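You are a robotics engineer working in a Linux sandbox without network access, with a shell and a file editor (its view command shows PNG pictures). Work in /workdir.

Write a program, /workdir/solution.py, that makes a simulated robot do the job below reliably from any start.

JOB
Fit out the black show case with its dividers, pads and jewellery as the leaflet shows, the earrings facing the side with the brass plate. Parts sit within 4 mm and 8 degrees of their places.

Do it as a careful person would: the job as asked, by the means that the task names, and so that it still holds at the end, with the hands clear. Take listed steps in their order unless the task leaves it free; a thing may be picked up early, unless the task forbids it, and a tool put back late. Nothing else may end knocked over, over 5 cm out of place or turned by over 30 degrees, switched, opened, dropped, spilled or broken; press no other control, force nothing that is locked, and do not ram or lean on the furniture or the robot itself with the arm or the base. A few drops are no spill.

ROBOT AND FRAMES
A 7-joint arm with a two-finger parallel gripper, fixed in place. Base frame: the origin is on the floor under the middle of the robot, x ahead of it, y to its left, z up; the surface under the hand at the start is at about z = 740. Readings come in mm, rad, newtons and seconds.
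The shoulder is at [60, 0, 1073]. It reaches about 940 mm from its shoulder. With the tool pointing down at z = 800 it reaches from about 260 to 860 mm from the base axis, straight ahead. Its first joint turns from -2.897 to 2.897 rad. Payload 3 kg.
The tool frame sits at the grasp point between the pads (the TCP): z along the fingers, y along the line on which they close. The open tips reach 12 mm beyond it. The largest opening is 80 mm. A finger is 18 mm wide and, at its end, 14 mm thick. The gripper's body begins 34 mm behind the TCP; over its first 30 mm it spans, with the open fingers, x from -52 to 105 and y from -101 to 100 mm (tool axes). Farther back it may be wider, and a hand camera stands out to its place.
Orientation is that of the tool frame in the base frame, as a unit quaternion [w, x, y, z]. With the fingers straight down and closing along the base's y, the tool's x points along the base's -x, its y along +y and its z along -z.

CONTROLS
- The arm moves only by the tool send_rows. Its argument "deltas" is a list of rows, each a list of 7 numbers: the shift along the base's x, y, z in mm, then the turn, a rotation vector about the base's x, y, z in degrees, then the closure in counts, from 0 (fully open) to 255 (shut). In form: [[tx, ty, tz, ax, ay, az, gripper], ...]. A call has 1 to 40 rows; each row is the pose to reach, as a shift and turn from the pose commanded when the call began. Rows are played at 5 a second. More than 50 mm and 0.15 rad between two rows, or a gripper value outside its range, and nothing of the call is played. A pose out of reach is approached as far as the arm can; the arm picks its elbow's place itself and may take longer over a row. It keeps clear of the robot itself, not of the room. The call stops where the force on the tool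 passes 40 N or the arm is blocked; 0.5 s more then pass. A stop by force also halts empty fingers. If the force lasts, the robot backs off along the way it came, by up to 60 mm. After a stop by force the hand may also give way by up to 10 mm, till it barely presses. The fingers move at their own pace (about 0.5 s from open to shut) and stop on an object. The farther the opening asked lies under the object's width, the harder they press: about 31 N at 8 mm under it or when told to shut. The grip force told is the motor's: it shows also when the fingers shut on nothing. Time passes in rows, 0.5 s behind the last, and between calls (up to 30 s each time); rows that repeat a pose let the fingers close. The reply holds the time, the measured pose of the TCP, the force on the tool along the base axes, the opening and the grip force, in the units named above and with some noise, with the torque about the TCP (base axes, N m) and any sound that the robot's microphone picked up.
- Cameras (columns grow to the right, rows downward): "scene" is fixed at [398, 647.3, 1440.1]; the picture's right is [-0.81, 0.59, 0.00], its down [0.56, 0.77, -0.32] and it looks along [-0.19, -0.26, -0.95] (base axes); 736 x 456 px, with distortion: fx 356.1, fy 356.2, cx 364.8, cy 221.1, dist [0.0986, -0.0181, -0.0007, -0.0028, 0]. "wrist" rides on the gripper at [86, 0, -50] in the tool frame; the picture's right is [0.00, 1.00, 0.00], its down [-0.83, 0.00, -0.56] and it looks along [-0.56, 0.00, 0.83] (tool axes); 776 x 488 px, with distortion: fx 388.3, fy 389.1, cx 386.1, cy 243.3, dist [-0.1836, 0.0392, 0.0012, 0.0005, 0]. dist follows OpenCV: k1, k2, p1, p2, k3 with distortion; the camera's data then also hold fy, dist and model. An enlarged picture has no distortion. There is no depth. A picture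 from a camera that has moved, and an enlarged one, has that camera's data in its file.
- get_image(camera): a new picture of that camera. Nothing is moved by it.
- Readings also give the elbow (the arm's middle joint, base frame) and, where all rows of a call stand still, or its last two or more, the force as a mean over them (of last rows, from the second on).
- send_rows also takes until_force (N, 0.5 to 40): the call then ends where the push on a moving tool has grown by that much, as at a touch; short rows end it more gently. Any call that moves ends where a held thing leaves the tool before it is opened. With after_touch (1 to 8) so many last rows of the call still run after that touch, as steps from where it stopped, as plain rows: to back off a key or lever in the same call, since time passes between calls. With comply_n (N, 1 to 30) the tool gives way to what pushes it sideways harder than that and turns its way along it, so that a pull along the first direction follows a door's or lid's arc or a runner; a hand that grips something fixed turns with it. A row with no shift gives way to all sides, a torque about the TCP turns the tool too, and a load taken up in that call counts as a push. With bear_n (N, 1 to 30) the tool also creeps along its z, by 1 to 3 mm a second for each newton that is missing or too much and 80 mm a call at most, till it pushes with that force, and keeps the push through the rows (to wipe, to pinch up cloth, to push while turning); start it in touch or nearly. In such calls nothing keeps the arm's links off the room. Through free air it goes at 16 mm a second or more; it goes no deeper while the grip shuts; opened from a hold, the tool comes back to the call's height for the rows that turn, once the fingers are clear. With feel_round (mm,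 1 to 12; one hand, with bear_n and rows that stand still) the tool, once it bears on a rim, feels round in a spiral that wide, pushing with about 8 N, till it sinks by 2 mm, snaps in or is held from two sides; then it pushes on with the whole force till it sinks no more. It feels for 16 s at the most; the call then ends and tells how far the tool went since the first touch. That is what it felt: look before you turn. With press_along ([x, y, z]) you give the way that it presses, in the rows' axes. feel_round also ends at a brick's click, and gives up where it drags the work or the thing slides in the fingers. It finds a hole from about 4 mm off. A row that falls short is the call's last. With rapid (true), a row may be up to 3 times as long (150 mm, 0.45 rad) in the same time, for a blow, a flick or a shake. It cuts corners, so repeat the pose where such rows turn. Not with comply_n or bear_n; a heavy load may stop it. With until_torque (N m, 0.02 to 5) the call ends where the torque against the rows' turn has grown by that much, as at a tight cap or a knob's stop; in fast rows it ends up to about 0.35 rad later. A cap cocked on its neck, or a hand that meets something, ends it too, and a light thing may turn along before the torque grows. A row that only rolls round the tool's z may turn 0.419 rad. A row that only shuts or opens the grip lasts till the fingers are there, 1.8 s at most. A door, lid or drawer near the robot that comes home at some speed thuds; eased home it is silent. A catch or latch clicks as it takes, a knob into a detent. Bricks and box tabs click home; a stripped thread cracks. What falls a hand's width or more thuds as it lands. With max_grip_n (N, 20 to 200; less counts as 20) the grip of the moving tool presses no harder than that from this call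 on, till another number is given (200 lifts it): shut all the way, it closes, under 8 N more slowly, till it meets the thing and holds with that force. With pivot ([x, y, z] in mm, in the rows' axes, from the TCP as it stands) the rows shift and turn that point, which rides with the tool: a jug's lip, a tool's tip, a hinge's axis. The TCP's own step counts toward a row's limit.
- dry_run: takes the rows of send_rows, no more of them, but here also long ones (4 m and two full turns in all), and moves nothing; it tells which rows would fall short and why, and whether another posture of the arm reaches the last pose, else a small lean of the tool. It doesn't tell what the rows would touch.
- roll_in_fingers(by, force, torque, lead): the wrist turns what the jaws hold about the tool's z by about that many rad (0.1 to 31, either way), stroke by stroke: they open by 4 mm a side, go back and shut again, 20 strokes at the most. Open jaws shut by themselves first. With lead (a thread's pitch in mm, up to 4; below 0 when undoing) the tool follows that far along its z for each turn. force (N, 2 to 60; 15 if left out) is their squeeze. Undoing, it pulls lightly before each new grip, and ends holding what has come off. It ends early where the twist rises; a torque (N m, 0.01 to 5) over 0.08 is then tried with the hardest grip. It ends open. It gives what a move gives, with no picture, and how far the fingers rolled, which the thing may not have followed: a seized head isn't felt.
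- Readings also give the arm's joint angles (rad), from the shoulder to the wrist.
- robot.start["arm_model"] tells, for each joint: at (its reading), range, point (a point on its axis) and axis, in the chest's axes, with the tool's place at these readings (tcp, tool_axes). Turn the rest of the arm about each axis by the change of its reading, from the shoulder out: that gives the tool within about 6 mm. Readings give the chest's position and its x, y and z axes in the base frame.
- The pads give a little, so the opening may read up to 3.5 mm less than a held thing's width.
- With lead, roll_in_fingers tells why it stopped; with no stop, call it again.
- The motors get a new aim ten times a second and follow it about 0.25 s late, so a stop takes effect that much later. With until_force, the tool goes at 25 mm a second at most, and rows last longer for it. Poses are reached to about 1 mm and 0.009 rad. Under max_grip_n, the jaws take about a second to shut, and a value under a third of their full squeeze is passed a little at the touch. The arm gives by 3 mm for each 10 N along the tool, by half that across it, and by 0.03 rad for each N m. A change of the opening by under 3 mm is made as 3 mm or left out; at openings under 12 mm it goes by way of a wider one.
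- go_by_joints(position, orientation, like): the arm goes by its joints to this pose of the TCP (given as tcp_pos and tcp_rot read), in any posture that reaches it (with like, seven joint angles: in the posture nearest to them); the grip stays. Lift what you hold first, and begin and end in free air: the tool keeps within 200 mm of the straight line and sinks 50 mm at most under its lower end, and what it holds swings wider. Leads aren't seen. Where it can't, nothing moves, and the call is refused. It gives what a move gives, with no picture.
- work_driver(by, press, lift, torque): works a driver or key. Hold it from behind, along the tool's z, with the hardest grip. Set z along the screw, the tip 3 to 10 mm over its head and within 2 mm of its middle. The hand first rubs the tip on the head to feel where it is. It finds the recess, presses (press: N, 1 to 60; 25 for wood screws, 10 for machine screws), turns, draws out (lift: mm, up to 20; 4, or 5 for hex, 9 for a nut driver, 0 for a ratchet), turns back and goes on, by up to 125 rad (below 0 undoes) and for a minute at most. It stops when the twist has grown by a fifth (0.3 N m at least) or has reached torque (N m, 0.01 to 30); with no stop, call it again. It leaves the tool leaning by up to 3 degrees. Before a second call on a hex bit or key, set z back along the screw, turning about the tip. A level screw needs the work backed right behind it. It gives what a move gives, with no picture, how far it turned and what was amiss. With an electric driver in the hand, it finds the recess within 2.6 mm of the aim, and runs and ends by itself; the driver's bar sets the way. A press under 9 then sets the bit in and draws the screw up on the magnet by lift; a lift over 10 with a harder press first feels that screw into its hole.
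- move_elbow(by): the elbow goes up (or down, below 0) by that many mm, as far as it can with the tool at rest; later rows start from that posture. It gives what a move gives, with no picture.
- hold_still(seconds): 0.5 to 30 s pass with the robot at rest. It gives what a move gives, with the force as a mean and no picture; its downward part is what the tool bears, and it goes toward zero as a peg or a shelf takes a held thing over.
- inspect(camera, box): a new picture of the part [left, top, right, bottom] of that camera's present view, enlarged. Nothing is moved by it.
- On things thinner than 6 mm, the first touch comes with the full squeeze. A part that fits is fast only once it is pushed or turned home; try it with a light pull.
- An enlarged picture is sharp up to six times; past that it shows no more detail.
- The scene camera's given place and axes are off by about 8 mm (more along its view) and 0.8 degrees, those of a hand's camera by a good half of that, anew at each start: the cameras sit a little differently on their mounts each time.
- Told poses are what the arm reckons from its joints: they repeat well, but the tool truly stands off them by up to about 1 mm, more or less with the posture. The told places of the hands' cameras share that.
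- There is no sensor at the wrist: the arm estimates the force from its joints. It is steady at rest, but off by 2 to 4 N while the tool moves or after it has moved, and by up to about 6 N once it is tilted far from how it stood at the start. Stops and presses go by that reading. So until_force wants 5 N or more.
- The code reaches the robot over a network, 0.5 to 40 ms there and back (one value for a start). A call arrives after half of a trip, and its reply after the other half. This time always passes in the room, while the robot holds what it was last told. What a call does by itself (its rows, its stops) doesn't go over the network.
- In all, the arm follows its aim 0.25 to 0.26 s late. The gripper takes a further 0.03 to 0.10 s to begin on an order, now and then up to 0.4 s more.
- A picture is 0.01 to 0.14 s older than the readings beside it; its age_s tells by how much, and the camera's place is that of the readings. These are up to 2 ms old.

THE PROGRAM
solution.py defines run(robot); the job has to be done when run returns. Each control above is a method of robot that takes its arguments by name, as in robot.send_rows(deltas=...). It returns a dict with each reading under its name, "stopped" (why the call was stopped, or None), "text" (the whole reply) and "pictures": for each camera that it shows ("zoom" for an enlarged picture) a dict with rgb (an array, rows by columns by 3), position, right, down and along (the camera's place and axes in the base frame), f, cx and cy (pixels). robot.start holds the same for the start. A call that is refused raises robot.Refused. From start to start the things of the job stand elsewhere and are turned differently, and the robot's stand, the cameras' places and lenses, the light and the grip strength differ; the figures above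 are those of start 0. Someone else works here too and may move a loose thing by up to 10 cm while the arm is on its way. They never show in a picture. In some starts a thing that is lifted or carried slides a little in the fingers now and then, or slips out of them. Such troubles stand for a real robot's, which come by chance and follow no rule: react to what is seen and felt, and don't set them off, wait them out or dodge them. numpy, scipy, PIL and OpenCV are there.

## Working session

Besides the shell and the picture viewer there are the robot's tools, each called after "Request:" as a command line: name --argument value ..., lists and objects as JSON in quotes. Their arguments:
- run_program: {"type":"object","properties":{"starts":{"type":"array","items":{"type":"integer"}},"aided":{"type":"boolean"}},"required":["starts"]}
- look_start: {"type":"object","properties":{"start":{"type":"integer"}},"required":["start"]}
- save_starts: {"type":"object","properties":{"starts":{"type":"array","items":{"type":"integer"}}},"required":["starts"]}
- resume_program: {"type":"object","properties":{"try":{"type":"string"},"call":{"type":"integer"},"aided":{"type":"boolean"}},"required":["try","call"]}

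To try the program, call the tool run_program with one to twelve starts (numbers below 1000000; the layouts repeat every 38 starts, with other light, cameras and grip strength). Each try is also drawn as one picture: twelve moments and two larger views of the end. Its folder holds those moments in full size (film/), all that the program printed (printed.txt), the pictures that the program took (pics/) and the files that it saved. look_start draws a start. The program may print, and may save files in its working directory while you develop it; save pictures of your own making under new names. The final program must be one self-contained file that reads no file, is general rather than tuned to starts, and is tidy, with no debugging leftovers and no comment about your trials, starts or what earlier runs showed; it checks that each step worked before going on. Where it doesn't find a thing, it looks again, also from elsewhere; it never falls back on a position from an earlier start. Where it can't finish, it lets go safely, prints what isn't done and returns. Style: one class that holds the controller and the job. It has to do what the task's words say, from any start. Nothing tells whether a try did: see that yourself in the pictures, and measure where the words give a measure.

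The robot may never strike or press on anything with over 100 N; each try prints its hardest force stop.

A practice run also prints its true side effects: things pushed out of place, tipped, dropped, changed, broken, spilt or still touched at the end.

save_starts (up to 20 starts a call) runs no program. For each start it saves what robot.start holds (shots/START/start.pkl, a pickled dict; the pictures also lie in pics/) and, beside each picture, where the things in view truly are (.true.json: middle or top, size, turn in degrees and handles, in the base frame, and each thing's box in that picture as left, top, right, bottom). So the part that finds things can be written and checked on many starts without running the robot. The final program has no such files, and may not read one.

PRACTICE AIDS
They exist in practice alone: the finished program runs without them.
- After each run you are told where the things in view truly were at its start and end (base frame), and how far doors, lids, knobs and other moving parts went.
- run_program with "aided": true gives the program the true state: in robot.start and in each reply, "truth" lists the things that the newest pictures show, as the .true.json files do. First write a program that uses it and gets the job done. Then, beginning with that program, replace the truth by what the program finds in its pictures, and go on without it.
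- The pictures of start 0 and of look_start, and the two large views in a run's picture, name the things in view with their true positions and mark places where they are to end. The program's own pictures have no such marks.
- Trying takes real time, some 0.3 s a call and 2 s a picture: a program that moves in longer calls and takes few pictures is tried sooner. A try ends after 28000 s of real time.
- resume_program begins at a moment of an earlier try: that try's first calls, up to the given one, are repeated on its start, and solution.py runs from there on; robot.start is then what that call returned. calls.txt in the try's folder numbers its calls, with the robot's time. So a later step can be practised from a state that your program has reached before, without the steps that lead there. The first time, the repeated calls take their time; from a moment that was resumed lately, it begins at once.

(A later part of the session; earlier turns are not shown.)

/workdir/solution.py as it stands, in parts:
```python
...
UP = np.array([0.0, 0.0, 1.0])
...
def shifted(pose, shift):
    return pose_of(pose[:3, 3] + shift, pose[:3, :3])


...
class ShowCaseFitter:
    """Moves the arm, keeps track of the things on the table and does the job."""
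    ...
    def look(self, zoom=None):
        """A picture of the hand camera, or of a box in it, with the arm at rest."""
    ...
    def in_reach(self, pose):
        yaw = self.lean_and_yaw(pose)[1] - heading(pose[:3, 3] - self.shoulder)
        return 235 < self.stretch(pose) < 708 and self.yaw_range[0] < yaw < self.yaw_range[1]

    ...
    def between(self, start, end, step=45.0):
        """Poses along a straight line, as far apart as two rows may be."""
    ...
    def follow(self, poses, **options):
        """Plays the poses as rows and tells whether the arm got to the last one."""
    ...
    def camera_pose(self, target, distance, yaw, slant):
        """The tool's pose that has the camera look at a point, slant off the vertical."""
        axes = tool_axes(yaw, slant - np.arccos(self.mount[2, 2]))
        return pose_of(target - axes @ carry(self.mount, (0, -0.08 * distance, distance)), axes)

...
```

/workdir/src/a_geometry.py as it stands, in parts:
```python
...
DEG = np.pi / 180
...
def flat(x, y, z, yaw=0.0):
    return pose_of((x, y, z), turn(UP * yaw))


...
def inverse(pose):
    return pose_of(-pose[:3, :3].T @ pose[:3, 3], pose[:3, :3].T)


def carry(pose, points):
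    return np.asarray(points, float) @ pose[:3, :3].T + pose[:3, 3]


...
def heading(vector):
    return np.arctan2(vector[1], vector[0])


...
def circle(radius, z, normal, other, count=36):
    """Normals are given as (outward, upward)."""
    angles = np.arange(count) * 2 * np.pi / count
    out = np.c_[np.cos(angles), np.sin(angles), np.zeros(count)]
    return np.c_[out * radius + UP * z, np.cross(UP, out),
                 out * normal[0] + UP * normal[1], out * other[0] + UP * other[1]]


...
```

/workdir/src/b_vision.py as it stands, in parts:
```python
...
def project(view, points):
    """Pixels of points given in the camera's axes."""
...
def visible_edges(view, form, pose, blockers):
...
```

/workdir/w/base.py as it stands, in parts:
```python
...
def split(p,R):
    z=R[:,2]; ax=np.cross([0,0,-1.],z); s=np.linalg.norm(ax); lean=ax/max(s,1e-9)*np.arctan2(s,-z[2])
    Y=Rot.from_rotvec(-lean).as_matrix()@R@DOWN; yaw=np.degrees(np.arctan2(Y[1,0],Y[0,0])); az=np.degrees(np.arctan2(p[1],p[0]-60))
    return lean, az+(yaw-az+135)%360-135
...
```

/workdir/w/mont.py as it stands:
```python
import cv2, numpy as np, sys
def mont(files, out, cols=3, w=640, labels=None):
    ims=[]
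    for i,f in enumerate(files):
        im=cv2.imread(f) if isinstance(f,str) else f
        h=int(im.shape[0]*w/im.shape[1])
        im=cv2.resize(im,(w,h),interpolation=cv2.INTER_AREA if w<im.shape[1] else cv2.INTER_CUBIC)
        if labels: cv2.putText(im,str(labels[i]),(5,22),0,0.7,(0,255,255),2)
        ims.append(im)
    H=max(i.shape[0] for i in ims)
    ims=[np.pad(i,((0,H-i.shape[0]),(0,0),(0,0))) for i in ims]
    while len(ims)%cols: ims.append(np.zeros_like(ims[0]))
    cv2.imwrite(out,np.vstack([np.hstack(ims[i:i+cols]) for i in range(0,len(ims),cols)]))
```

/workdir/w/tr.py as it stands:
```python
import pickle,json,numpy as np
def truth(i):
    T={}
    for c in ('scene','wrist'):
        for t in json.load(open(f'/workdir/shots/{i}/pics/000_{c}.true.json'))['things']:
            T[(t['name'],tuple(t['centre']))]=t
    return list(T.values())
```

View /workdir/start0/pics/000_scene.png

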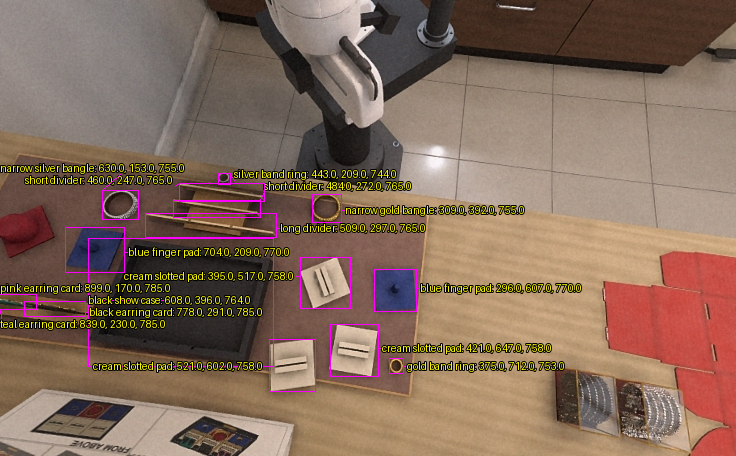

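```bash
cd /workdir; cat > w/lib.py <<'EOF'
import pickle,sys,numpy as np
_src=''.join(open('/workdir/src/'+f).read() for f in sorted(__import__('os').listdir('/workdir/src')) if f.endswith('.py'))
exec(compile(_src,'/workdir/w/_all.py','exec'),globals())
open('/workdir/w/_all.py','w').write(_src)
sys.path.insert(0,'/workdir/w')
from mont import mont
np.set_printoptions(precision=2,suppress=True,linewidth=170)
def load(path):
    d=pickle.load(open(path,'rb'))
    for v in d['views'].values(): v.image=v.image.astype(np.float32)/255
    return d
def bgr(view): return np.ascontiguousarray((view.image[...,::-1]*255).clip(0,255).astype(np.uint8))
def draw(view,items,scale=2,blockers=(),up=True,crop=None):
    im=cv2.resize(bgr(view),None,fx=scale,fy=scale,interpolation=cv2.INTER_CUBIC)
    allp=[]
    for it in items:
        form,pose=it[:2]; col=it[2] if len(it)>2 else (0,255,0)
        e=visible_edges(view,form,pose,blockers)
        if not len(e): continue
        px=(project(view,carry(inverse(view.camera)@pose,e[:,:3]))+.5)*scale-.5; allp.append(px)
        for p in px: cv2.circle(im,(int(round(p[0]*16)),int(round(p[1]*16))),14,col,-1,cv2.LINE_AA,4)
    if crop and allp:
        a=np.vstack(allp); c=(a.min(0)+a.max(0))/2; h=max((a.max(0)-a.min(0)).max()/2+crop*scale,20)
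        im=cv2.getRectSubPix(im,(int(2*h),int(2*h)),(float(c[0]),float(c[1])))
    return np.ascontiguousarray(im[::-1,::-1]) if up else im
EOF
python - <<'EOF'
import sys; sys.path.insert(0,'/workdir/w')
from lib import *
d=load('runs/010_start17/data.pkl')
st=pickle.load(open('shots/17/start.pkl','rb'))
print(st['arm_model'])
for k,v in d['views'].items():
    print(k,v.tool[:3,3],np.degrees(np.arccos(-v.tool[2,2])).round(1),np.degrees(heading(v.tool[:3,3])).round(),np.degrees(heading(-v.tool[:3,0]*-1)).round())
EOF
cat runs/010_start17/printed.txt
```

```text
{'at': [1.0088, -0.40492, 0.01588, 2.68746, 0.0082, 0.85975, 1.0177], 'range': [[-2.86234, 2.86234], [-1.72788, 1.72788], [-2.86234, 2.86234], [0.10472, 3.03687], [-2.86234, 2.86234], [-0.57596, 3.12414], [-3.64774, 2.07694]], 'point': [[60.0, 0.0, 0.0], [60.0, 0.0, 0.0], [-6.3, -105.3, 290.4], [33.0, -40.5, 322.9], [213.3, 253.2, 134.6], [213.3, 253.2, 134.6], [259.5, 328.0, 27.5]], 'axis': [[0.0, 0.0, 1.0], [-0.8462, 0.5329, 0.0], [-0.2099, -0.3333, 0.9191], [-0.8539, 0.5205, -0.0062], [0.3976, 0.6444, -0.6532], [-0.8511, 0.5251, 0.0], [-0.0004, -0.0006, -1.0]], 'slides': [False, False, False, False, False, False, False], 'tcp': [259.5, 327.9, -72.5], 'tool_axes': [[-1.0, -0.0004, 0.0004], [-0.0004, 1.0, -0.0006], [-0.0004, -0.0006, -1.0]]}
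sweep [ 327.9  339.3 1147.9] 9.1 46.0 -134.0
survey0 [ 290.9  689.6 1148.1] 6.2 67.0 -143.0
survey1 [ 672.3  259.8 1046.4] 14.2 21.0 -143.0
survey2 [ 498.   491.6 1046.1] 14.2 45.0 -143.0
leaflet [ 548.8  530.1 1114.6] 9.6 44.0 -143.0
zoom [ 548.8  530.1 1114.6] 9.6 44.0 -143.0
cal0 [507.5 499.  936.4] 10.6 45.0 -143.0
cal1 [556.9 548.8 950.7] 9.5 45.0 127.0
cal2 [569.5 530.4 950.5] 9.4 43.0 -53.0
cal3 [546.8 530.6 949.7] 19.1 44.0 27.0
gold band ring@474a [479.6 261.  875.2] 9.3 29.0 -148.0
gold band ring@474b [467.  272.6 847.5] 9.5 30.0 -68.0
silver band ring@797a [784.6 209.7 876.8] 0.6 15.0 -164.0
silver band ring@797b [794.3 228.9 849.4] 9.4 16.0 -84.0
short survey0
```

```bash
cd /workdir; python - <<'EOF'
import sys; sys.path.insert(0,'/workdir/w')
from lib import *
from tr import truth
for i in range(38):
    T=truth(i)
    c=[t for t in T if 'case' in t['name']]
    L=[t for t in T if 'long' in t['name']]
    if not c: print(i,'nocase'); continue
    c=c[0]; yaw=c['yaw']*DEG
    if np.cos(yaw+np.pi/2-heading(c['centre']))<0: yaw+=np.pi
    C=flat(*c['centre'][:2],749,yaw)
    s=''
    for t in T:
        p=carry(inverse(C),t['centre']); r=np.hypot(t['centre'][0]-60,t['centre'][1])
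        n=''.join(w[:2] for w in t['name'].split())
        if (t['tilt']>0 and 'card' not in n+t['name']) or t['foot_top_z'][0]<745 or r>760 or r<260: s+=' %s(%d,%d r%d t%d z%d)'%(n,p[0],p[1],r,t['tilt'],t['foot_top_z'][0])
    print(i,[int(x) for x in c['centre'][:2]],int(c['yaw']),len(T),s)
EOF
```

```text
0 [608, 396] -45 16  pieaca(365,45 r856 t5 z753) bleaca(194,45 r774 t5 z753) teeaca(280,45 r812 t5 z753) gobari(-388,58 r778 t0 z749) sibari(15,-248 r436 t0 z740)
1 [568, 313] -45 16  pieaca(365,44 r802 t6 z753) gobari(-170,-262 r319 t0 z740)
2 [558, 7] -90 16 
3 [449, 481] -46 16  crslpa(-298,139 r841 t8 z740) crslpa(-310,46 r765 t0 z749) nagoba(-268,-247 r502 t12 z738)
4 [608, 325] -45 16  pieaca(364,46 r844 t5 z753) teeaca(280,46 r795 t5 z753) nagoba(-155,-246 r371 t13 z738) blfipa(410,-41 r809 t0 z749) nasiba(261,-246 r560 t13 z738)
5 [447, 434] -44 16 
6 [530, 400] -47 16  crslpa(-299,179 r841 t0 z740) pieaca(364,44 r768 t5 z753)
7 [552, 385] -47 16  pieaca(364,43 r787 t5 z753) crslpa(-299,104 r766 t0 z749) nagoba(-240,-244 r421 t13 z738)
8 [491, 366] -45 16  nagoba(-205,-249 r352 t12 z737) nasiba(277,-236 r460 t18 z737)
9 [578, 285] -45 16  pieaca(364,43 r809 t5 z753)
10 [619, 390] -46 16  pieaca(364,48 r862 t5 z753) bleaca(194,47 r781 t5 z753) teeaca(278,48 r817 t5 z753) blfipa(418,-44 r820 t0 z749)
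11 [724, -152] -89 16  pieaca(364,47 r884 t5 z753) crslpa(-325,97 r775 t0 z749) bleaca(194,46 r793 t5 z753) teeaca(279,47 r835 t5 z753) gobari(-272,-243 r431 t33 z738) sibari(380,-28 r834 t0 z749)
12 [515, 341] -48 16 
13 [607, 394] -45 16  pieaca(364,43 r852 t5 z753) crslpa(-299,115 r804 t9 z740) bleaca(195,45 r772 t5 z753) teeaca(280,44 r809 t5 z753) nagoba(-231,-236 r445 t17 z737) sibari(-108,-241 r423 t33 z738)
14 [600, 345] -44 16  pieaca(365,48 r845 t5 z753) teeaca(279,47 r795 t5 z753) gobari(-268,-248 r393 t0 z740)
15 [591, 428] -45 16  pieaca(365,43 r844 t5 z753) crslpa(-325,86 r805 t0 z749) bleaca(195,43 r770 t5 z753) teeaca(280,43 r803 t5 z753) sibari(395,-26 r802 t0 z749)
16 [531, 387] -44 16  crslpa(-311,142 r786 t6 z740) pieaca(365,46 r783 t5 z753) nasiba(423,-71 r727 t17 z737)
17 [563, 540] 127 16  crslpa(-198,4 r800 t0 z749) pieaca(363,68 r828 t5 z753) crslpa(-308,-8 r840 t0 z749) bleaca(193,49 r778 t5 z753) teeaca(278,58 r799 t5 z753) gobari(171,-240 r487 t43 z738) sibari(401,-9 r767 t0 z749)
18 [507, 353] -44 16  sibari(119,-241 r377 t37 z737)
19 [573, 275] -46 16  pieaca(365,43 r799 t5 z753)
20 [572, 372] -47 16  pieaca(364,48 r807 t5 z753) teeaca(279,47 r763 t5 z753)
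21 [575, -12] -89 16 
22 [431, 357] -47 16  gobari(-162,-242 r321 t34 z738)
23 [527, 406] -45 16  pieaca(365,45 r779 t5 z753) nasiba(212,-238 r457 t16 z737)
24 [555, -54] -88 16  nagoba(-208,-236 r290 t16 z739)
25 [506, 361] -46 16  crslpa(-329,182 r804 t0 z740) nasiba(255,-239 r451 t15 z737)
26 [494, 385] -46 16  nagoba(-166,-244 r363 t14 z738) sibari(148,-243 r378 t34 z739) nasiba(273,-249 r445 t13 z738)
27 [485, 379] -46 16 
28 [503, 352] -45 16 
29 [544, 461] -44 16  pieaca(364,45 r814 t5 z753) crslpa(-310,89 r808 t0 z749) teeaca(279,46 r777 t5 z753)
30 [476, 315] -46 16  crslpa(-293,147 r704 t6 z740) nagoba(-334,-235 r392 t16 z739)
31 [423, 414] -46 16 
32 [656, 364] -45 16  pieaca(365,43 r895 t6 z753) crslpa(-311,89 r782 t0 z749) bleaca(195,44 r807 t6 z753) teeaca(280,43 r848 t6 z753) nagoba(-136,-236 r442 t18 z736) nasiba(185,-251 r552 t12 z739)
33 [528, 396] -45 16  pieaca(364,46 r778 t5 z753) crslpa(-311,112 r768 t12 z740)
34 [550, 317] -42 16  pieaca(364,44 r798 t5 z753) nasiba(224,-238 r497 t17 z740)
35 [522, 334] -46 16 
36 [547, 397] -45 16  pieaca(364,48 r797 t5 z753) crslpa(-301,113 r775 t11 z740) nagoba(-328,-239 r467 t17 z737)
37 [591, 421] -46 16  pieaca(364,46 r840 t5 z753) bleaca(195,46 r766 t5 z753) teeaca(279,46 r799 t5 z753) nagoba(-206,-249 r447 t12 z738) nasiba(266,-242 r545 t14 z738)
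```

```bash
cd /workdir; cat > w/collect.py <<'EOF'

import pickle
def run(robot):
    s=ShowCaseFitter(robot); out={'start_truth':robot.start['truth'],'mount':s.mount}; V=out['views']={}
    def shot(name,pose,zoom=None):
        if pose is not None:
            up=lambda p: shifted(p,UP*max(0,900-p[2,3]))
            ok=s.follow(s.between(s.aim,up(s.aim))+s.between(up(s.aim),up(pose))+s.between(up(pose),pose))
            if not ok: print('short',name)
        v=s.look(zoom); v.image=(v.image*255+.5).astype(np.uint8); V[name]=v
    def first(ps):
        for p in ps:
            if s.in_reach(p): return p
        print('none')
    az=np.clip(heading(s.tool[:3,3]),-.2,.8)
    shot('sweep',s.camera_pose(np.array([560*np.cos(az),560*np.sin(az),770]),470,az,25*DEG))
    T=robot.start['truth']; c=[t for t in T if 'case' in t['name']][0]; yaw=c['yaw']*DEG
    if np.cos(yaw+np.pi/2-heading(c['centre']))<0: yaw+=np.pi
    C=flat(*c['centre'][:2],749,yaw); f=yaw+np.pi/2
    for i,x in enumerate((-290,290,0)):
        shot('survey%d'%i,first(s.camera_pose(carry(C,(x,-100,0)),400,f,a*DEG) for a in range(22,50,4)))
    shot('leaflet',first(s.camera_pose(carry(C,(0,170,60)),440,f,a*DEG) for a in range(44,70,4)))
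    top=carry(C,(0,0,30))
    shot('cal0',first(s.camera_pose(top,250,f,a*DEG) for a in range(45,70,4)))
    shot('cal1',first(s.camera_pose(top,250,f+b*DEG,a*DEG) for b in (-90,-75,-60) for a in (25,34)))
    shot('cal2',first(s.camera_pose(top,250,f+b*DEG,a*DEG) for b in (90,75) for a in (25,34)))
    shot('cal3',first(s.camera_pose(top,250,f+b*DEG,a*DEG) for b in (170,150) for a in (15,5,0)))
    for t in T:
        if ('ring' in t['name'] and 'card' not in t['name']) or (t['foot_top_z'][0]<745):
            p=np.array(t['centre']); az=heading(p-s.shoulder); n='%s@%d'%(t['name'],p[0])
            shot(n+'a',first(s.camera_pose(p,200,az+b*DEG,a*DEG) for b in (0,90) for a in (25,34,45,55)))
            shot(n+'b',first(s.camera_pose(p,170,az+b*DEG,a*DEG) for b in (80,60,30) for a in (25,34,45,55)))
    for t in T:
        if 'teal' in t['name']:
            p=np.array(t['centre']); az=heading(p-s.shoulder)
            shot('cards',first(s.camera_pose(p,260,f+b*DEG,a*DEG) for b in (-15,) for a in (45,50,55,60)))
    pickle.dump(out,open('data.pkl','wb'))
EOF
cat src/*.py w/collect.py > solution.py
```

```text
(no output)
```

Request:
run_program --starts '[38,41,42,44,49,60,62,64,70,54]' --aided true

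```text
start 38: the program ran to its end; ended at 62 s after 42 calls; force stops 0; side effects: none; picture: runs/011_start38/film.png
truly, at the start (base frame, mm): black show case middle [608.0, 396.0, 764.0], turned -45.0 degrees; long divider middle [509.0, 297.0, 765.0], turned -45.0 degrees; short divider middle [484.0, 272.0, 765.0], turned -45.0 degrees; short divider middle [460.0, 247.0, 765.0], turned -45.0 degrees; cream slotted pad middle [521.0, 602.0, 758.0], turned 150.0 degrees; pink earring card middle [899.0, 170.0, 785.0], turned -45.0 degrees; cream slotted pad middle [421.0, 647.0, 758.0], turned -45.0 degrees; black earring card middle [778.0, 291.0, 785.0], turned -45.0 degrees; cream slotted pad middle [395.0, 517.0, 758.0], turned 76.0 degrees; teal earring card middle [839.0, 230.0, 785.0], turned -45.0 degrees; blue finger pad middle [296.0, 607.0, 770.0], turned 56.0 degrees; gold band ring middle [375.0, 712.0, 753.0], turned -167.0 degrees; narrow gold bangle middle [309.0, 392.0, 755.0], turned 88.0 degrees; blue finger pad middle [704.0, 209.0, 770.0], turned -45.0 degrees; silver band ring middle [443.0, 209.0, 744.0], turned 143.0 degrees; narrow silver bangle middle [630.0, 153.0, 755.0], turned -112.0 degrees
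truly, at the end (base frame, mm): black show case middle [608.0, 396.0, 764.0], turned -45.0 degrees; long divider middle [509.0, 297.0, 765.0], turned -45.0 degrees; short divider middle [484.0, 272.0, 765.0], turned -45.0 degrees; short divider middle [460.0, 247.0, 765.0], turned -45.0 degrees; cream slotted pad middle [521.0, 602.0, 758.0], turned 150.0 degrees; pink earring card middle [899.0, 170.0, 785.0], turned -45.0 degrees; cream slotted pad middle [421.0, 647.0, 758.0], turned -45.0 degrees; black earring card middle [778.0, 291.0, 785.0], turned -45.0 degrees; cream slotted pad middle [395.0, 517.0, 758.0], turned 76.0 degrees; teal earring card middle [839.0, 230.0, 785.0], turned -45.0 degrees; blue finger pad middle [296.0, 607.0, 770.0], turned 56.0 degrees; gold band ring middle [375.0, 712.0, 753.0], turned -167.0 degrees; narrow gold bangle middle [309.0, 392.0, 755.0], turned 88.0 degrees; blue finger pad middle [704.0, 209.0, 770.0], turned -45.0 degrees; silver band ring middle [443.0, 209.0, 744.0], turned 143.0 degrees; narrow silver bangle middle [630.0, 153.0, 755.0], turned -112.0 degrees

start 41: the program ran to its end; ended at 78 s after 54 calls; force stops 0; side effects: none; picture: runs/011_start41/film.png
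truly, at the start (base frame, mm): black show case middle [449.0, 481.0, 764.0], turned -46.0 degrees; long divider middle [348.0, 385.0, 765.0], turned -46.0 degrees; short divider middle [322.0, 360.0, 765.0], turned -46.0 degrees; short divider middle [297.0, 336.0, 765.0], turned -46.0 degrees; cream slotted pad middle [342.0, 793.0, 754.0], turned -47.0 degrees; pink earring card middle [734.0, 249.0, 785.0], turned -46.0 degrees; cream slotted pad middle [267.0, 737.0, 758.0], turned -46.0 degrees; black earring card middle [617.0, 372.0, 785.0], turned -46.0 degrees; cream slotted pad middle [238.0, 618.0, 758.0], turned -64.0 degrees; teal earring card middle [675.0, 310.0, 785.0], turned -46.0 degrees; blue finger pad middle [82.0, 662.0, 770.0], turned 22.0 degrees; gold band ring middle [208.0, 510.0, 753.0], turned -55.0 degrees; narrow gold bangle middle [84.0, 502.0, 752.0], turned -163.0 degrees; blue finger pad middle [476.0, 169.0, 770.0], turned -46.0 degrees; silver band ring middle [466.0, 267.0, 753.0], turned -171.0 degrees; narrow silver bangle middle [533.0, 106.0, 755.0], turned 31.0 degrees
truly, at the end (base frame, mm): black show case middle [449.0, 481.0, 764.0], turned -46.0 degrees; long divider middle [348.0, 385.0, 765.0], turned -46.0 degrees; short divider middle [322.0, 360.0, 765.0], turned -46.0 degrees; short divider middle [297.0, 336.0, 765.0], turned -46.0 degrees; cream slotted pad middle [342.0, 793.0, 754.0], turned -47.0 degrees; pink earring card middle [734.0, 249.0, 785.0], turned -46.0 degrees; cream slotted pad middle [267.0, 737.0, 758.0], turned -46.0 degrees; black earring card middle [617.0, 372.0, 785.0], turned -46.0 degrees; cream slotted pad middle [238.0, 618.0, 758.0], turned -64.0 degrees; teal earring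 card middle [675.0, 310.0, 785.0], turned -46.0 degrees; blue finger pad middle [82.0, 662.0, 770.0], turned 22.0 degrees; gold band ring middle [208.0, 510.0, 753.0], turned -55.0 degrees; narrow gold bangle middle [84.0, 502.0, 752.0], turned -163.0 degrees; blue finger pad middle [476.0, 169.0, 770.0], turned -46.0 degrees; silver band ring middle [466.0, 267.0, 753.0], turned -171.0 degrees; narrow silver bangle middle [533.0, 106.0, 755.0], turned 31.0 degrees

start 42: the program ran to its end; ended at 81 s after 54 calls; force stops 0; side effects: none; picture: runs/011_start42/film.png
truly, at the start (base frame, mm): black show case middle [608.0, 325.0, 764.0], turned -45.0 degrees; long divider middle [509.0, 226.0, 765.0], turned -45.0 degrees; short divider middle [484.0, 202.0, 765.0], turned -45.0 degrees; short divider middle [460.0, 177.0, 765.0], turned -45.0 degrees; cream slotted pad middle [515.0, 535.0, 758.0], turned -33.0 degrees; pink earring card middle [899.0, 100.0, 785.0], turned -45.0 degrees; cream slotted pad middle [438.0, 631.0, 758.0], turned -67.0 degrees; black earring card middle [778.0, 220.0, 785.0], turned -45.0 degrees; cream slotted pad middle [400.0, 391.0, 758.0], turned 40.0 degrees; teal earring card middle [839.0, 160.0, 785.0], turned -45.0 degrees; blue finger pad middle [263.0, 430.0, 770.0], turned 29.0 degrees; gold band ring middle [320.0, 571.0, 753.0], turned -8.0 degrees; narrow gold bangle middle [324.0, 261.0, 753.0], turned -24.0 degrees; blue finger pad middle [869.0, 6.0, 770.0], turned 108.0 degrees; silver band ring middle [680.0, 163.0, 753.0], turned -128.0 degrees; narrow silver bangle middle [619.0, -34.0, 753.0], turned -63.0 degrees
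truly, at the end (base frame, mm): black show case middle [608.0, 325.0, 764.0], turned -45.0 degrees; long divider middle [509.0, 226.0, 765.0], turned -45.0 degrees; short divider middle [484.0, 202.0, 765.0], turned -45.0 degrees; short divider middle [460.0, 177.0, 765.0], turned -45.0 degrees; cream slotted pad middle [515.0, 535.0, 758.0], turned -33.0 degrees; pink earring card middle [899.0, 100.0, 785.0], turned -45.0 degrees; cream slotted pad middle [438.0, 631.0, 758.0], turned -67.0 degrees; black earring card middle [778.0, 220.0, 785.0], turned -45.0 degrees; cream slotted pad middle [400.0, 391.0, 758.0], turned 40.0 degrees; teal earring card middle [839.0, 160.0, 785.0], turned -45.0 degrees; blue finger pad middle [263.0, 430.0, 770.0], turned 29.0 degrees; gold band ring middle [320.0, 571.0, 753.0], turned -8.0 degrees; narrow gold bangle middle [324.0, 261.0, 753.0], turned -24.0 degrees; blue finger pad middle [869.0, 6.0, 770.0], turned 108.0 degrees; silver band ring middle [680.0, 163.0, 753.0], turned -128.0 degrees; narrow silver bangle middle [619.0, -34.0, 753.0], turned -63.0 degrees

start 44: the program ran to its end; ended at 69 s after 48 calls; force stops 0; side effects: none; picture: runs/011_start44/film.png
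truly, at the start (base frame, mm): black show case middle [530.0, 400.0, 764.0], turned -47.0 degrees; long divider middle [427.0, 305.0, 765.0], turned -47.0 degrees; short divider middle [401.0, 281.0, 765.0], turned -47.0 degrees; short divider middle [376.0, 257.0, 765.0], turned -47.0 degrees; cream slotted pad middle [457.0, 742.0, 749.0], turned -48.0 degrees; pink earring card middle [811.0, 164.0, 785.0], turned -47.0 degrees; cream slotted pad middle [352.0, 658.0, 758.0], turned -47.0 degrees; black earring card middle [696.0, 288.0, 785.0], turned -47.0 degrees; cream slotted pad middle [368.0, 500.0, 758.0], turned 131.0 degrees; teal earring card middle [754.0, 226.0, 785.0], turned -47.0 degrees; blue finger pad middle [254.0, 540.0, 770.0], turned -4.0 degrees; gold band ring middle [285.0, 376.0, 753.0], turned -81.0 degrees; narrow gold bangle middle [275.0, 714.0, 755.0], turned 93.0 degrees; blue finger pad middle [633.0, 208.0, 770.0], turned 120.0 degrees; silver band ring middle [674.0, 133.0, 753.0], turned -136.0 degrees; narrow silver bangle middle [590.0, 61.0, 755.0], turned 71.0 degrees
truly, at the end (base frame, mm): black show case middle [530.0, 400.0, 764.0], turned -47.0 degrees; long divider middle [427.0, 305.0, 765.0], turned -47.0 degrees; short divider middle [401.0, 281.0, 765.0], turned -47.0 degrees; short divider middle [376.0, 257.0, 765.0], turned -47.0 degrees; cream slotted pad middle [457.0, 742.0, 749.0], turned -48.0 degrees; pink earring card middle [811.0, 164.0, 785.0], turned -47.0 degrees; cream slotted pad middle [352.0, 658.0, 758.0], turned -47.0 degrees; black earring card middle [696.0, 288.0, 785.0], turned -47.0 degrees; cream slotted pad middle [368.0, 500.0, 758.0], turned 131.0 degrees; teal earring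 card middle [754.0, 226.0, 785.0], turned -47.0 degrees; blue finger pad middle [254.0, 540.0, 770.0], turned -4.0 degrees; gold band ring middle [285.0, 376.0, 753.0], turned -81.0 degrees; narrow gold bangle middle [275.0, 714.0, 755.0], turned 93.0 degrees; blue finger pad middle [633.0, 208.0, 770.0], turned 120.0 degrees; silver band ring middle [674.0, 133.0, 753.0], turned -136.0 degrees; narrow silver bangle middle [590.0, 61.0, 755.0], turned 71.0 degrees

start 49: the program ran to its end; ended at 63 s after 42 calls; force stops 0; side effects: none; picture: runs/011_start49/film.png
truly, at the start (base frame, mm): black show case middle [724.0, -152.0, 764.0], turned -89.0 degrees; long divider middle [584.0, -155.0, 765.0], turned -89.0 degrees; short divider middle [549.0, -156.0, 765.0], turned -89.0 degrees; short divider middle [514.0, -157.0, 765.0], turned -89.0 degrees; cream slotted pad middle [765.0, 49.0, 758.0], turned -89.0 degrees; pink earring card middle [778.0, -516.0, 785.0], turned -89.0 degrees; cream slotted pad middle [816.0, 175.0, 758.0], turned 61.0 degrees; black earring card middle [774.0, -346.0, 785.0], turned -89.0 degrees; cream slotted pad middle [588.0, 128.0, 758.0], turned -14.0 degrees; teal earring card middle [776.0, -431.0, 785.0], turned -89.0 degrees; blue finger pad middle [650.0, 253.0, 770.0], turned 44.0 degrees; gold band ring middle [476.0, 116.0, 750.0], turned -139.0 degrees; narrow gold bangle middle [511.0, -26.0, 755.0], turned -165.0 degrees; blue finger pad middle [664.0, -354.0, 770.0], turned -89.0 degrees; silver band ring middle [703.0, -533.0, 753.0], turned -6.0 degrees; narrow silver bangle middle [522.0, -503.0, 755.0], turned -18.0 degrees
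truly, at the end (base frame, mm): black show case middle [724.0, -152.0, 764.0], turned -89.0 degrees; long divider middle [584.0, -155.0, 765.0], turned -89.0 degrees; short divider middle [549.0, -156.0, 765.0], turned -89.0 degrees; short divider middle [514.0, -157.0, 765.0], turned -89.0 degrees; cream slotted pad middle [765.0, 49.0, 758.0], turned -89.0 degrees; pink earring card middle [778.0, -516.0, 785.0], turned -89.0 degrees; cream slotted pad middle [816.0, 175.0, 758.0], turned 61.0 degrees; black earring card middle [774.0, -346.0, 785.0], turned -89.0 degrees; cream slotted pad middle [588.0, 128.0, 758.0], turned -14.0 degrees; teal earring card middle [776.0, -431.0, 785.0], turned -89.0 degrees; blue finger pad middle [650.0, 253.0, 770.0], turned 44.0 degrees; gold band ring middle [476.0, 116.0, 750.0], turned -139.0 degrees; narrow gold bangle middle [511.0, -26.0, 755.0], turned -165.0 degrees; blue finger pad middle [664.0, -354.0, 770.0], turned -89.0 degrees; silver band ring middle [703.0, -533.0, 753.0], turned -6.0 degrees; narrow silver bangle middle [522.0, -503.0, 755.0], turned -18.0 degrees

start 60: the program ran to its end; ended at 63 s after 42 calls; force stops 0; side effects: none; picture: runs/011_start60/film.png
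truly, at the start (base frame, mm): black show case middle [431.0, 357.0, 764.0], turned -47.0 degrees; long divider middle [329.0, 261.0, 765.0], turned -47.0 degrees; short divider middle [303.0, 237.0, 765.0], turned -47.0 degrees; short divider middle [277.0, 213.0, 765.0], turned -47.0 degrees; cream slotted pad middle [327.0, 534.0, 758.0], turned -47.0 degrees; pink earring card middle [714.0, 121.0, 785.0], turned -47.0 degrees; cream slotted pad middle [209.0, 566.0, 758.0], turned 16.0 degrees; black earring card middle [597.0, 246.0, 785.0], turned -47.0 degrees; cream slotted pad middle [255.0, 468.0, 758.0], turned 40.0 degrees; teal earring card middle [655.0, 184.0, 785.0], turned -47.0 degrees; blue finger pad middle [68.0, 545.0, 770.0], turned -179.0 degrees; gold band ring middle [143.0, 311.0, 750.0], turned 78.0 degrees; narrow gold bangle middle [149.0, 441.0, 755.0], turned -106.0 degrees; blue finger pad middle [506.0, 121.0, 770.0], turned 117.0 degrees; silver band ring middle [569.0, 30.0, 753.0], turned 108.0 degrees; narrow silver bangle middle [541.0, -44.0, 755.0], turned -130.0 degrees
truly, at the end (base frame, mm): black show case middle [431.0, 357.0, 764.0], turned -47.0 degrees; long divider middle [329.0, 261.0, 765.0], turned -47.0 degrees; short divider middle [303.0, 237.0, 765.0], turned -47.0 degrees; short divider middle [277.0, 213.0, 765.0], turned -47.0 degrees; cream slotted pad middle [327.0, 534.0, 758.0], turned -47.0 degrees; pink earring card middle [714.0, 121.0, 785.0], turned -47.0 degrees; cream slotted pad middle [209.0, 566.0, 758.0], turned 16.0 degrees; black earring card middle [597.0, 246.0, 785.0], turned -47.0 degrees; cream slotted pad middle [255.0, 468.0, 758.0], turned 40.0 degrees; teal earring card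 middle [655.0, 184.0, 785.0], turned -47.0 degrees; blue finger pad middle [68.0, 545.0, 770.0], turned -179.0 degrees; gold band ring middle [143.0, 311.0, 750.0], turned 78.0 degrees; narrow gold bangle middle [149.0, 441.0, 755.0], turned -106.0 degrees; blue finger pad middle [506.0, 121.0, 770.0], turned 117.0 degrees; silver band ring middle [569.0, 30.0, 753.0], turned 108.0 degrees; narrow silver bangle middle [541.0, -44.0, 755.0], turned -130.0 degrees

start 62: the program ran to its end; ended at 69 s after 48 calls; force stops 0; side effects: none; picture: runs/011_start62/film.png
truly, at the start (base frame, mm): black show case middle [555.0, -54.0, 764.0], turned -88.0 degrees; long divider middle [416.0, -58.0, 765.0], turned -88.0 degrees; short divider middle [381.0, -59.0, 765.0], turned -88.0 degrees; short divider middle [346.0, -60.0, 765.0], turned -88.0 degrees; cream slotted pad middle [585.0, 157.0, 758.0], turned -65.0 degrees; pink earring card middle [612.0, -417.0, 785.0], turned -88.0 degrees; cream slotted pad middle [596.0, 277.0, 758.0], turned -8.0 degrees; black earring card middle [607.0, -247.0, 785.0], turned -88.0 degrees; cream slotted pad middle [484.0, 144.0, 758.0], turned -88.0 degrees; teal earring card middle [610.0, -332.0, 785.0], turned -88.0 degrees; blue finger pad middle [413.0, 330.0, 770.0], turned 150.0 degrees; gold band ring middle [428.0, 206.0, 753.0], turned -6.0 degrees; narrow gold bangle middle [311.0, 146.0, 754.0], turned -93.0 degrees; blue finger pad middle [497.0, -255.0, 770.0], turned -88.0 degrees; silver band ring middle [333.0, -371.0, 753.0], turned 89.0 degrees; narrow silver bangle middle [339.0, -297.0, 755.0], turned 169.0 degrees
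truly, at the end (base frame, mm): black show case middle [555.0, -54.0, 764.0], turned -88.0 degrees; long divider middle [416.0, -58.0, 765.0], turned -88.0 degrees; short divider middle [381.0, -59.0, 765.0], turned -88.0 degrees; short divider middle [346.0, -60.0, 765.0], turned -88.0 degrees; cream slotted pad middle [585.0, 157.0, 758.0], turned -65.0 degrees; pink earring card middle [612.0, -417.0, 785.0], turned -88.0 degrees; cream slotted pad middle [596.0, 277.0, 758.0], turned -8.0 degrees; black earring card middle [607.0, -247.0, 785.0], turned -88.0 degrees; cream slotted pad middle [484.0, 144.0, 758.0], turned -88.0 degrees; teal earring card middle [610.0, -332.0, 785.0], turned -88.0 degrees; blue finger pad middle [413.0, 330.0, 770.0], turned 150.0 degrees; gold band ring middle [428.0, 206.0, 753.0], turned -6.0 degrees; narrow gold bangle middle [311.0, 146.0, 754.0], turned -93.0 degrees; blue finger pad middle [497.0, -255.0, 770.0], turned -88.0 degrees; silver band ring middle [333.0, -371.0, 753.0], turned 89.0 degrees; narrow silver bangle middle [339.0, -297.0, 755.0], turned 169.0 degrees

start 64: the program ran to its end; ended at 82 s after 54 calls; force stops 0; side effects: none; picture: runs/011_start64/film.png
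truly, at the start (base frame, mm): black show case middle [494.0, 385.0, 764.0], turned -46.0 degrees; long divider middle [392.0, 288.0, 765.0], turned -46.0 degrees; short divider middle [367.0, 264.0, 765.0], turned -46.0 degrees; short divider middle [342.0, 240.0, 765.0], turned -46.0 degrees; cream slotted pad middle [388.0, 560.0, 758.0], turned -46.0 degrees; pink earring card middle [778.0, 152.0, 785.0], turned -46.0 degrees; cream slotted pad middle [352.0, 667.0, 758.0], turned 41.0 degrees; black earring card middle [661.0, 275.0, 785.0], turned -46.0 degrees; cream slotted pad middle [295.0, 506.0, 758.0], turned -179.0 degrees; teal earring card middle [720.0, 214.0, 785.0], turned -46.0 degrees; blue finger pad middle [127.0, 542.0, 770.0], turned 159.0 degrees; gold band ring middle [203.0, 584.0, 753.0], turned -69.0 degrees; narrow gold bangle middle [202.0, 335.0, 753.0], turned -149.0 degrees; blue finger pad middle [550.0, 154.0, 770.0], turned -42.0 degrees; silver band ring middle [422.0, 109.0, 750.0], turned -39.0 degrees; narrow silver bangle middle [505.0, 15.0, 752.0], turned 57.0 degrees
truly, at the end (base frame, mm): black show case middle [494.0, 385.0, 764.0], turned -46.0 degrees; long divider middle [392.0, 288.0, 765.0], turned -46.0 degrees; short divider middle [367.0, 264.0, 765.0], turned -46.0 degrees; short divider middle [342.0, 240.0, 765.0], turned -46.0 degrees; cream slotted pad middle [388.0, 560.0, 758.0], turned -46.0 degrees; pink earring card middle [778.0, 152.0, 785.0], turned -46.0 degrees; cream slotted pad middle [352.0, 667.0, 758.0], turned 41.0 degrees; black earring card middle [661.0, 275.0, 785.0], turned -46.0 degrees; cream slotted pad middle [295.0, 506.0, 758.0], turned -179.0 degrees; teal earring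 card middle [720.0, 214.0, 785.0], turned -46.0 degrees; blue finger pad middle [127.0, 542.0, 770.0], turned 159.0 degrees; gold band ring middle [203.0, 584.0, 753.0], turned -69.0 degrees; narrow gold bangle middle [202.0, 335.0, 753.0], turned -149.0 degrees; blue finger pad middle [550.0, 154.0, 770.0], turned -42.0 degrees; silver band ring middle [422.0, 109.0, 750.0], turned -39.0 degrees; narrow silver bangle middle [505.0, 15.0, 752.0], turned 57.0 degrees

start 70: the program ran to its end; ended at 81 s after 54 calls; force stops 0; side effects: none; picture: runs/011_start70/film.png
truly, at the start (base frame, mm): black show case middle [656.0, 364.0, 764.0], turned -45.0 degrees; long divider middle [556.0, 265.0, 765.0], turned -45.0 degrees; short divider middle [531.0, 240.0, 765.0], turned -45.0 degrees; short divider middle [507.0, 216.0, 765.0], turned -45.0 degrees; cream slotted pad middle [547.0, 537.0, 758.0], turned -45.0 degrees; pink earring card middle [945.0, 136.0, 785.0], turned -45.0 degrees; cream slotted pad middle [499.0, 648.0, 758.0], turned 148.0 degrees; black earring card middle [826.0, 257.0, 785.0], turned -45.0 degrees; cream slotted pad middle [273.0, 451.0, 758.0], turned -129.0 degrees; teal earring card middle [885.0, 197.0, 785.0], turned -45.0 degrees; blue finger pad middle [391.0, 538.0, 770.0], turned -45.0 degrees; gold band ring middle [360.0, 621.0, 753.0], turned 89.0 degrees; narrow gold bangle middle [392.0, 293.0, 755.0], turned -172.0 degrees; blue finger pad middle [750.0, 176.0, 770.0], turned -45.0 degrees; silver band ring middle [580.0, 121.0, 753.0], turned -123.0 degrees; narrow silver bangle middle [610.0, 55.0, 752.0], turned 141.0 degrees
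truly, at the end (base frame, mm): black show case middle [656.0, 364.0, 764.0], turned -45.0 degrees; long divider middle [556.0, 265.0, 765.0], turned -45.0 degrees; short divider middle [531.0, 240.0, 765.0], turned -45.0 degrees; short divider middle [507.0, 216.0, 765.0], turned -45.0 degrees; cream slotted pad middle [547.0, 537.0, 758.0], turned -45.0 degrees; pink earring card middle [945.0, 136.0, 785.0], turned -45.0 degrees; cream slotted pad middle [499.0, 648.0, 758.0], turned 148.0 degrees; black earring card middle [826.0, 257.0, 785.0], turned -45.0 degrees; cream slotted pad middle [273.0, 451.0, 758.0], turned -129.0 degrees; teal earring card middle [885.0, 197.0, 785.0], turned -45.0 degrees; blue finger pad middle [391.0, 538.0, 770.0], turned -45.0 degrees; gold band ring middle [360.0, 621.0, 753.0], turned 89.0 degrees; narrow gold bangle middle [392.0, 293.0, 755.0], turned -172.0 degrees; blue finger pad middle [750.0, 176.0, 770.0], turned -45.0 degrees; silver band ring middle [580.0, 121.0, 753.0], turned -123.0 degrees; narrow silver bangle middle [610.0, 55.0, 752.0], turned 141.0 degrees

start 54: the program ran to its end; ended at 81 s after 54 calls; force stops 0; side effects: none; picture: runs/011_start54/film.png
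truly, at the start (base frame, mm): black show case middle [531.0, 387.0, 764.0], turned -44.0 degrees; long divider middle [434.0, 286.0, 765.0], turned -44.0 degrees; short divider middle [410.0, 261.0, 765.0], turned -44.0 degrees; short divider middle [386.0, 235.0, 765.0], turned -44.0 degrees; cream slotted pad middle [406.0, 706.0, 754.0], turned -147.0 degrees; pink earring card middle [826.0, 167.0, 785.0], turned -44.0 degrees; cream slotted pad middle [339.0, 634.0, 758.0], turned -44.0 degrees; black earring card middle [704.0, 284.0, 785.0], turned -44.0 degrees; cream slotted pad middle [342.0, 478.0, 758.0], turned -44.0 degrees; teal earring card middle [765.0, 225.0, 785.0], turned -44.0 degrees; blue finger pad middle [263.0, 555.0, 770.0], turned -44.0 degrees; gold band ring middle [154.0, 548.0, 753.0], turned 18.0 degrees; narrow gold bangle middle [255.0, 438.0, 755.0], turned -25.0 degrees; blue finger pad middle [603.0, 86.0, 770.0], turned 32.0 degrees; silver band ring middle [451.0, 139.0, 753.0], turned -4.0 degrees; narrow silver bangle middle [786.0, 41.0, 754.0], turned -101.0 degrees
truly, at the end (base frame, mm): black show case middle [531.0, 387.0, 764.0], turned -44.0 degrees; long divider middle [434.0, 286.0, 765.0], turned -44.0 degrees; short divider middle [410.0, 261.0, 765.0], turned -44.0 degrees; short divider middle [386.0, 235.0, 765.0], turned -44.0 degrees; cream slotted pad middle [406.0, 706.0, 754.0], turned -147.0 degrees; pink earring card middle [826.0, 167.0, 785.0], turned -44.0 degrees; cream slotted pad middle [339.0, 634.0, 758.0], turned -44.0 degrees; black earring card middle [704.0, 284.0, 785.0], turned -44.0 degrees; cream slotted pad middle [342.0, 478.0, 758.0], turned -44.0 degrees; teal earring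 card middle [765.0, 225.0, 785.0], turned -44.0 degrees; blue finger pad middle [263.0, 555.0, 770.0], turned -44.0 degrees; gold band ring middle [154.0, 548.0, 753.0], turned 18.0 degrees; narrow gold bangle middle [255.0, 438.0, 755.0], turned -25.0 degrees; blue finger pad middle [603.0, 86.0, 770.0], turned 32.0 degrees; silver band ring middle [451.0, 139.0, 753.0], turned -4.0 degrees; narrow silver bangle middle [786.0, 41.0, 754.0], turned -101.0 degrees
```

```bash
cd /workdir; cat runs/011_*/printed.txt; python - <<'EOF'
import sys; sys.path.insert(0,'/workdir/w')
from lib import *
import glob
ims=[]
for s in (38,44,62,70):
    d=load(f'runs/011_start{s}/data.pkl')
    for k in ('survey0','survey2','survey1'):
        ims.append(bgr(d['views'][k])[::-1,::-1].copy())
mont(ims,'w/m.png',3,560)
EOF
```

```text
(no output)
```

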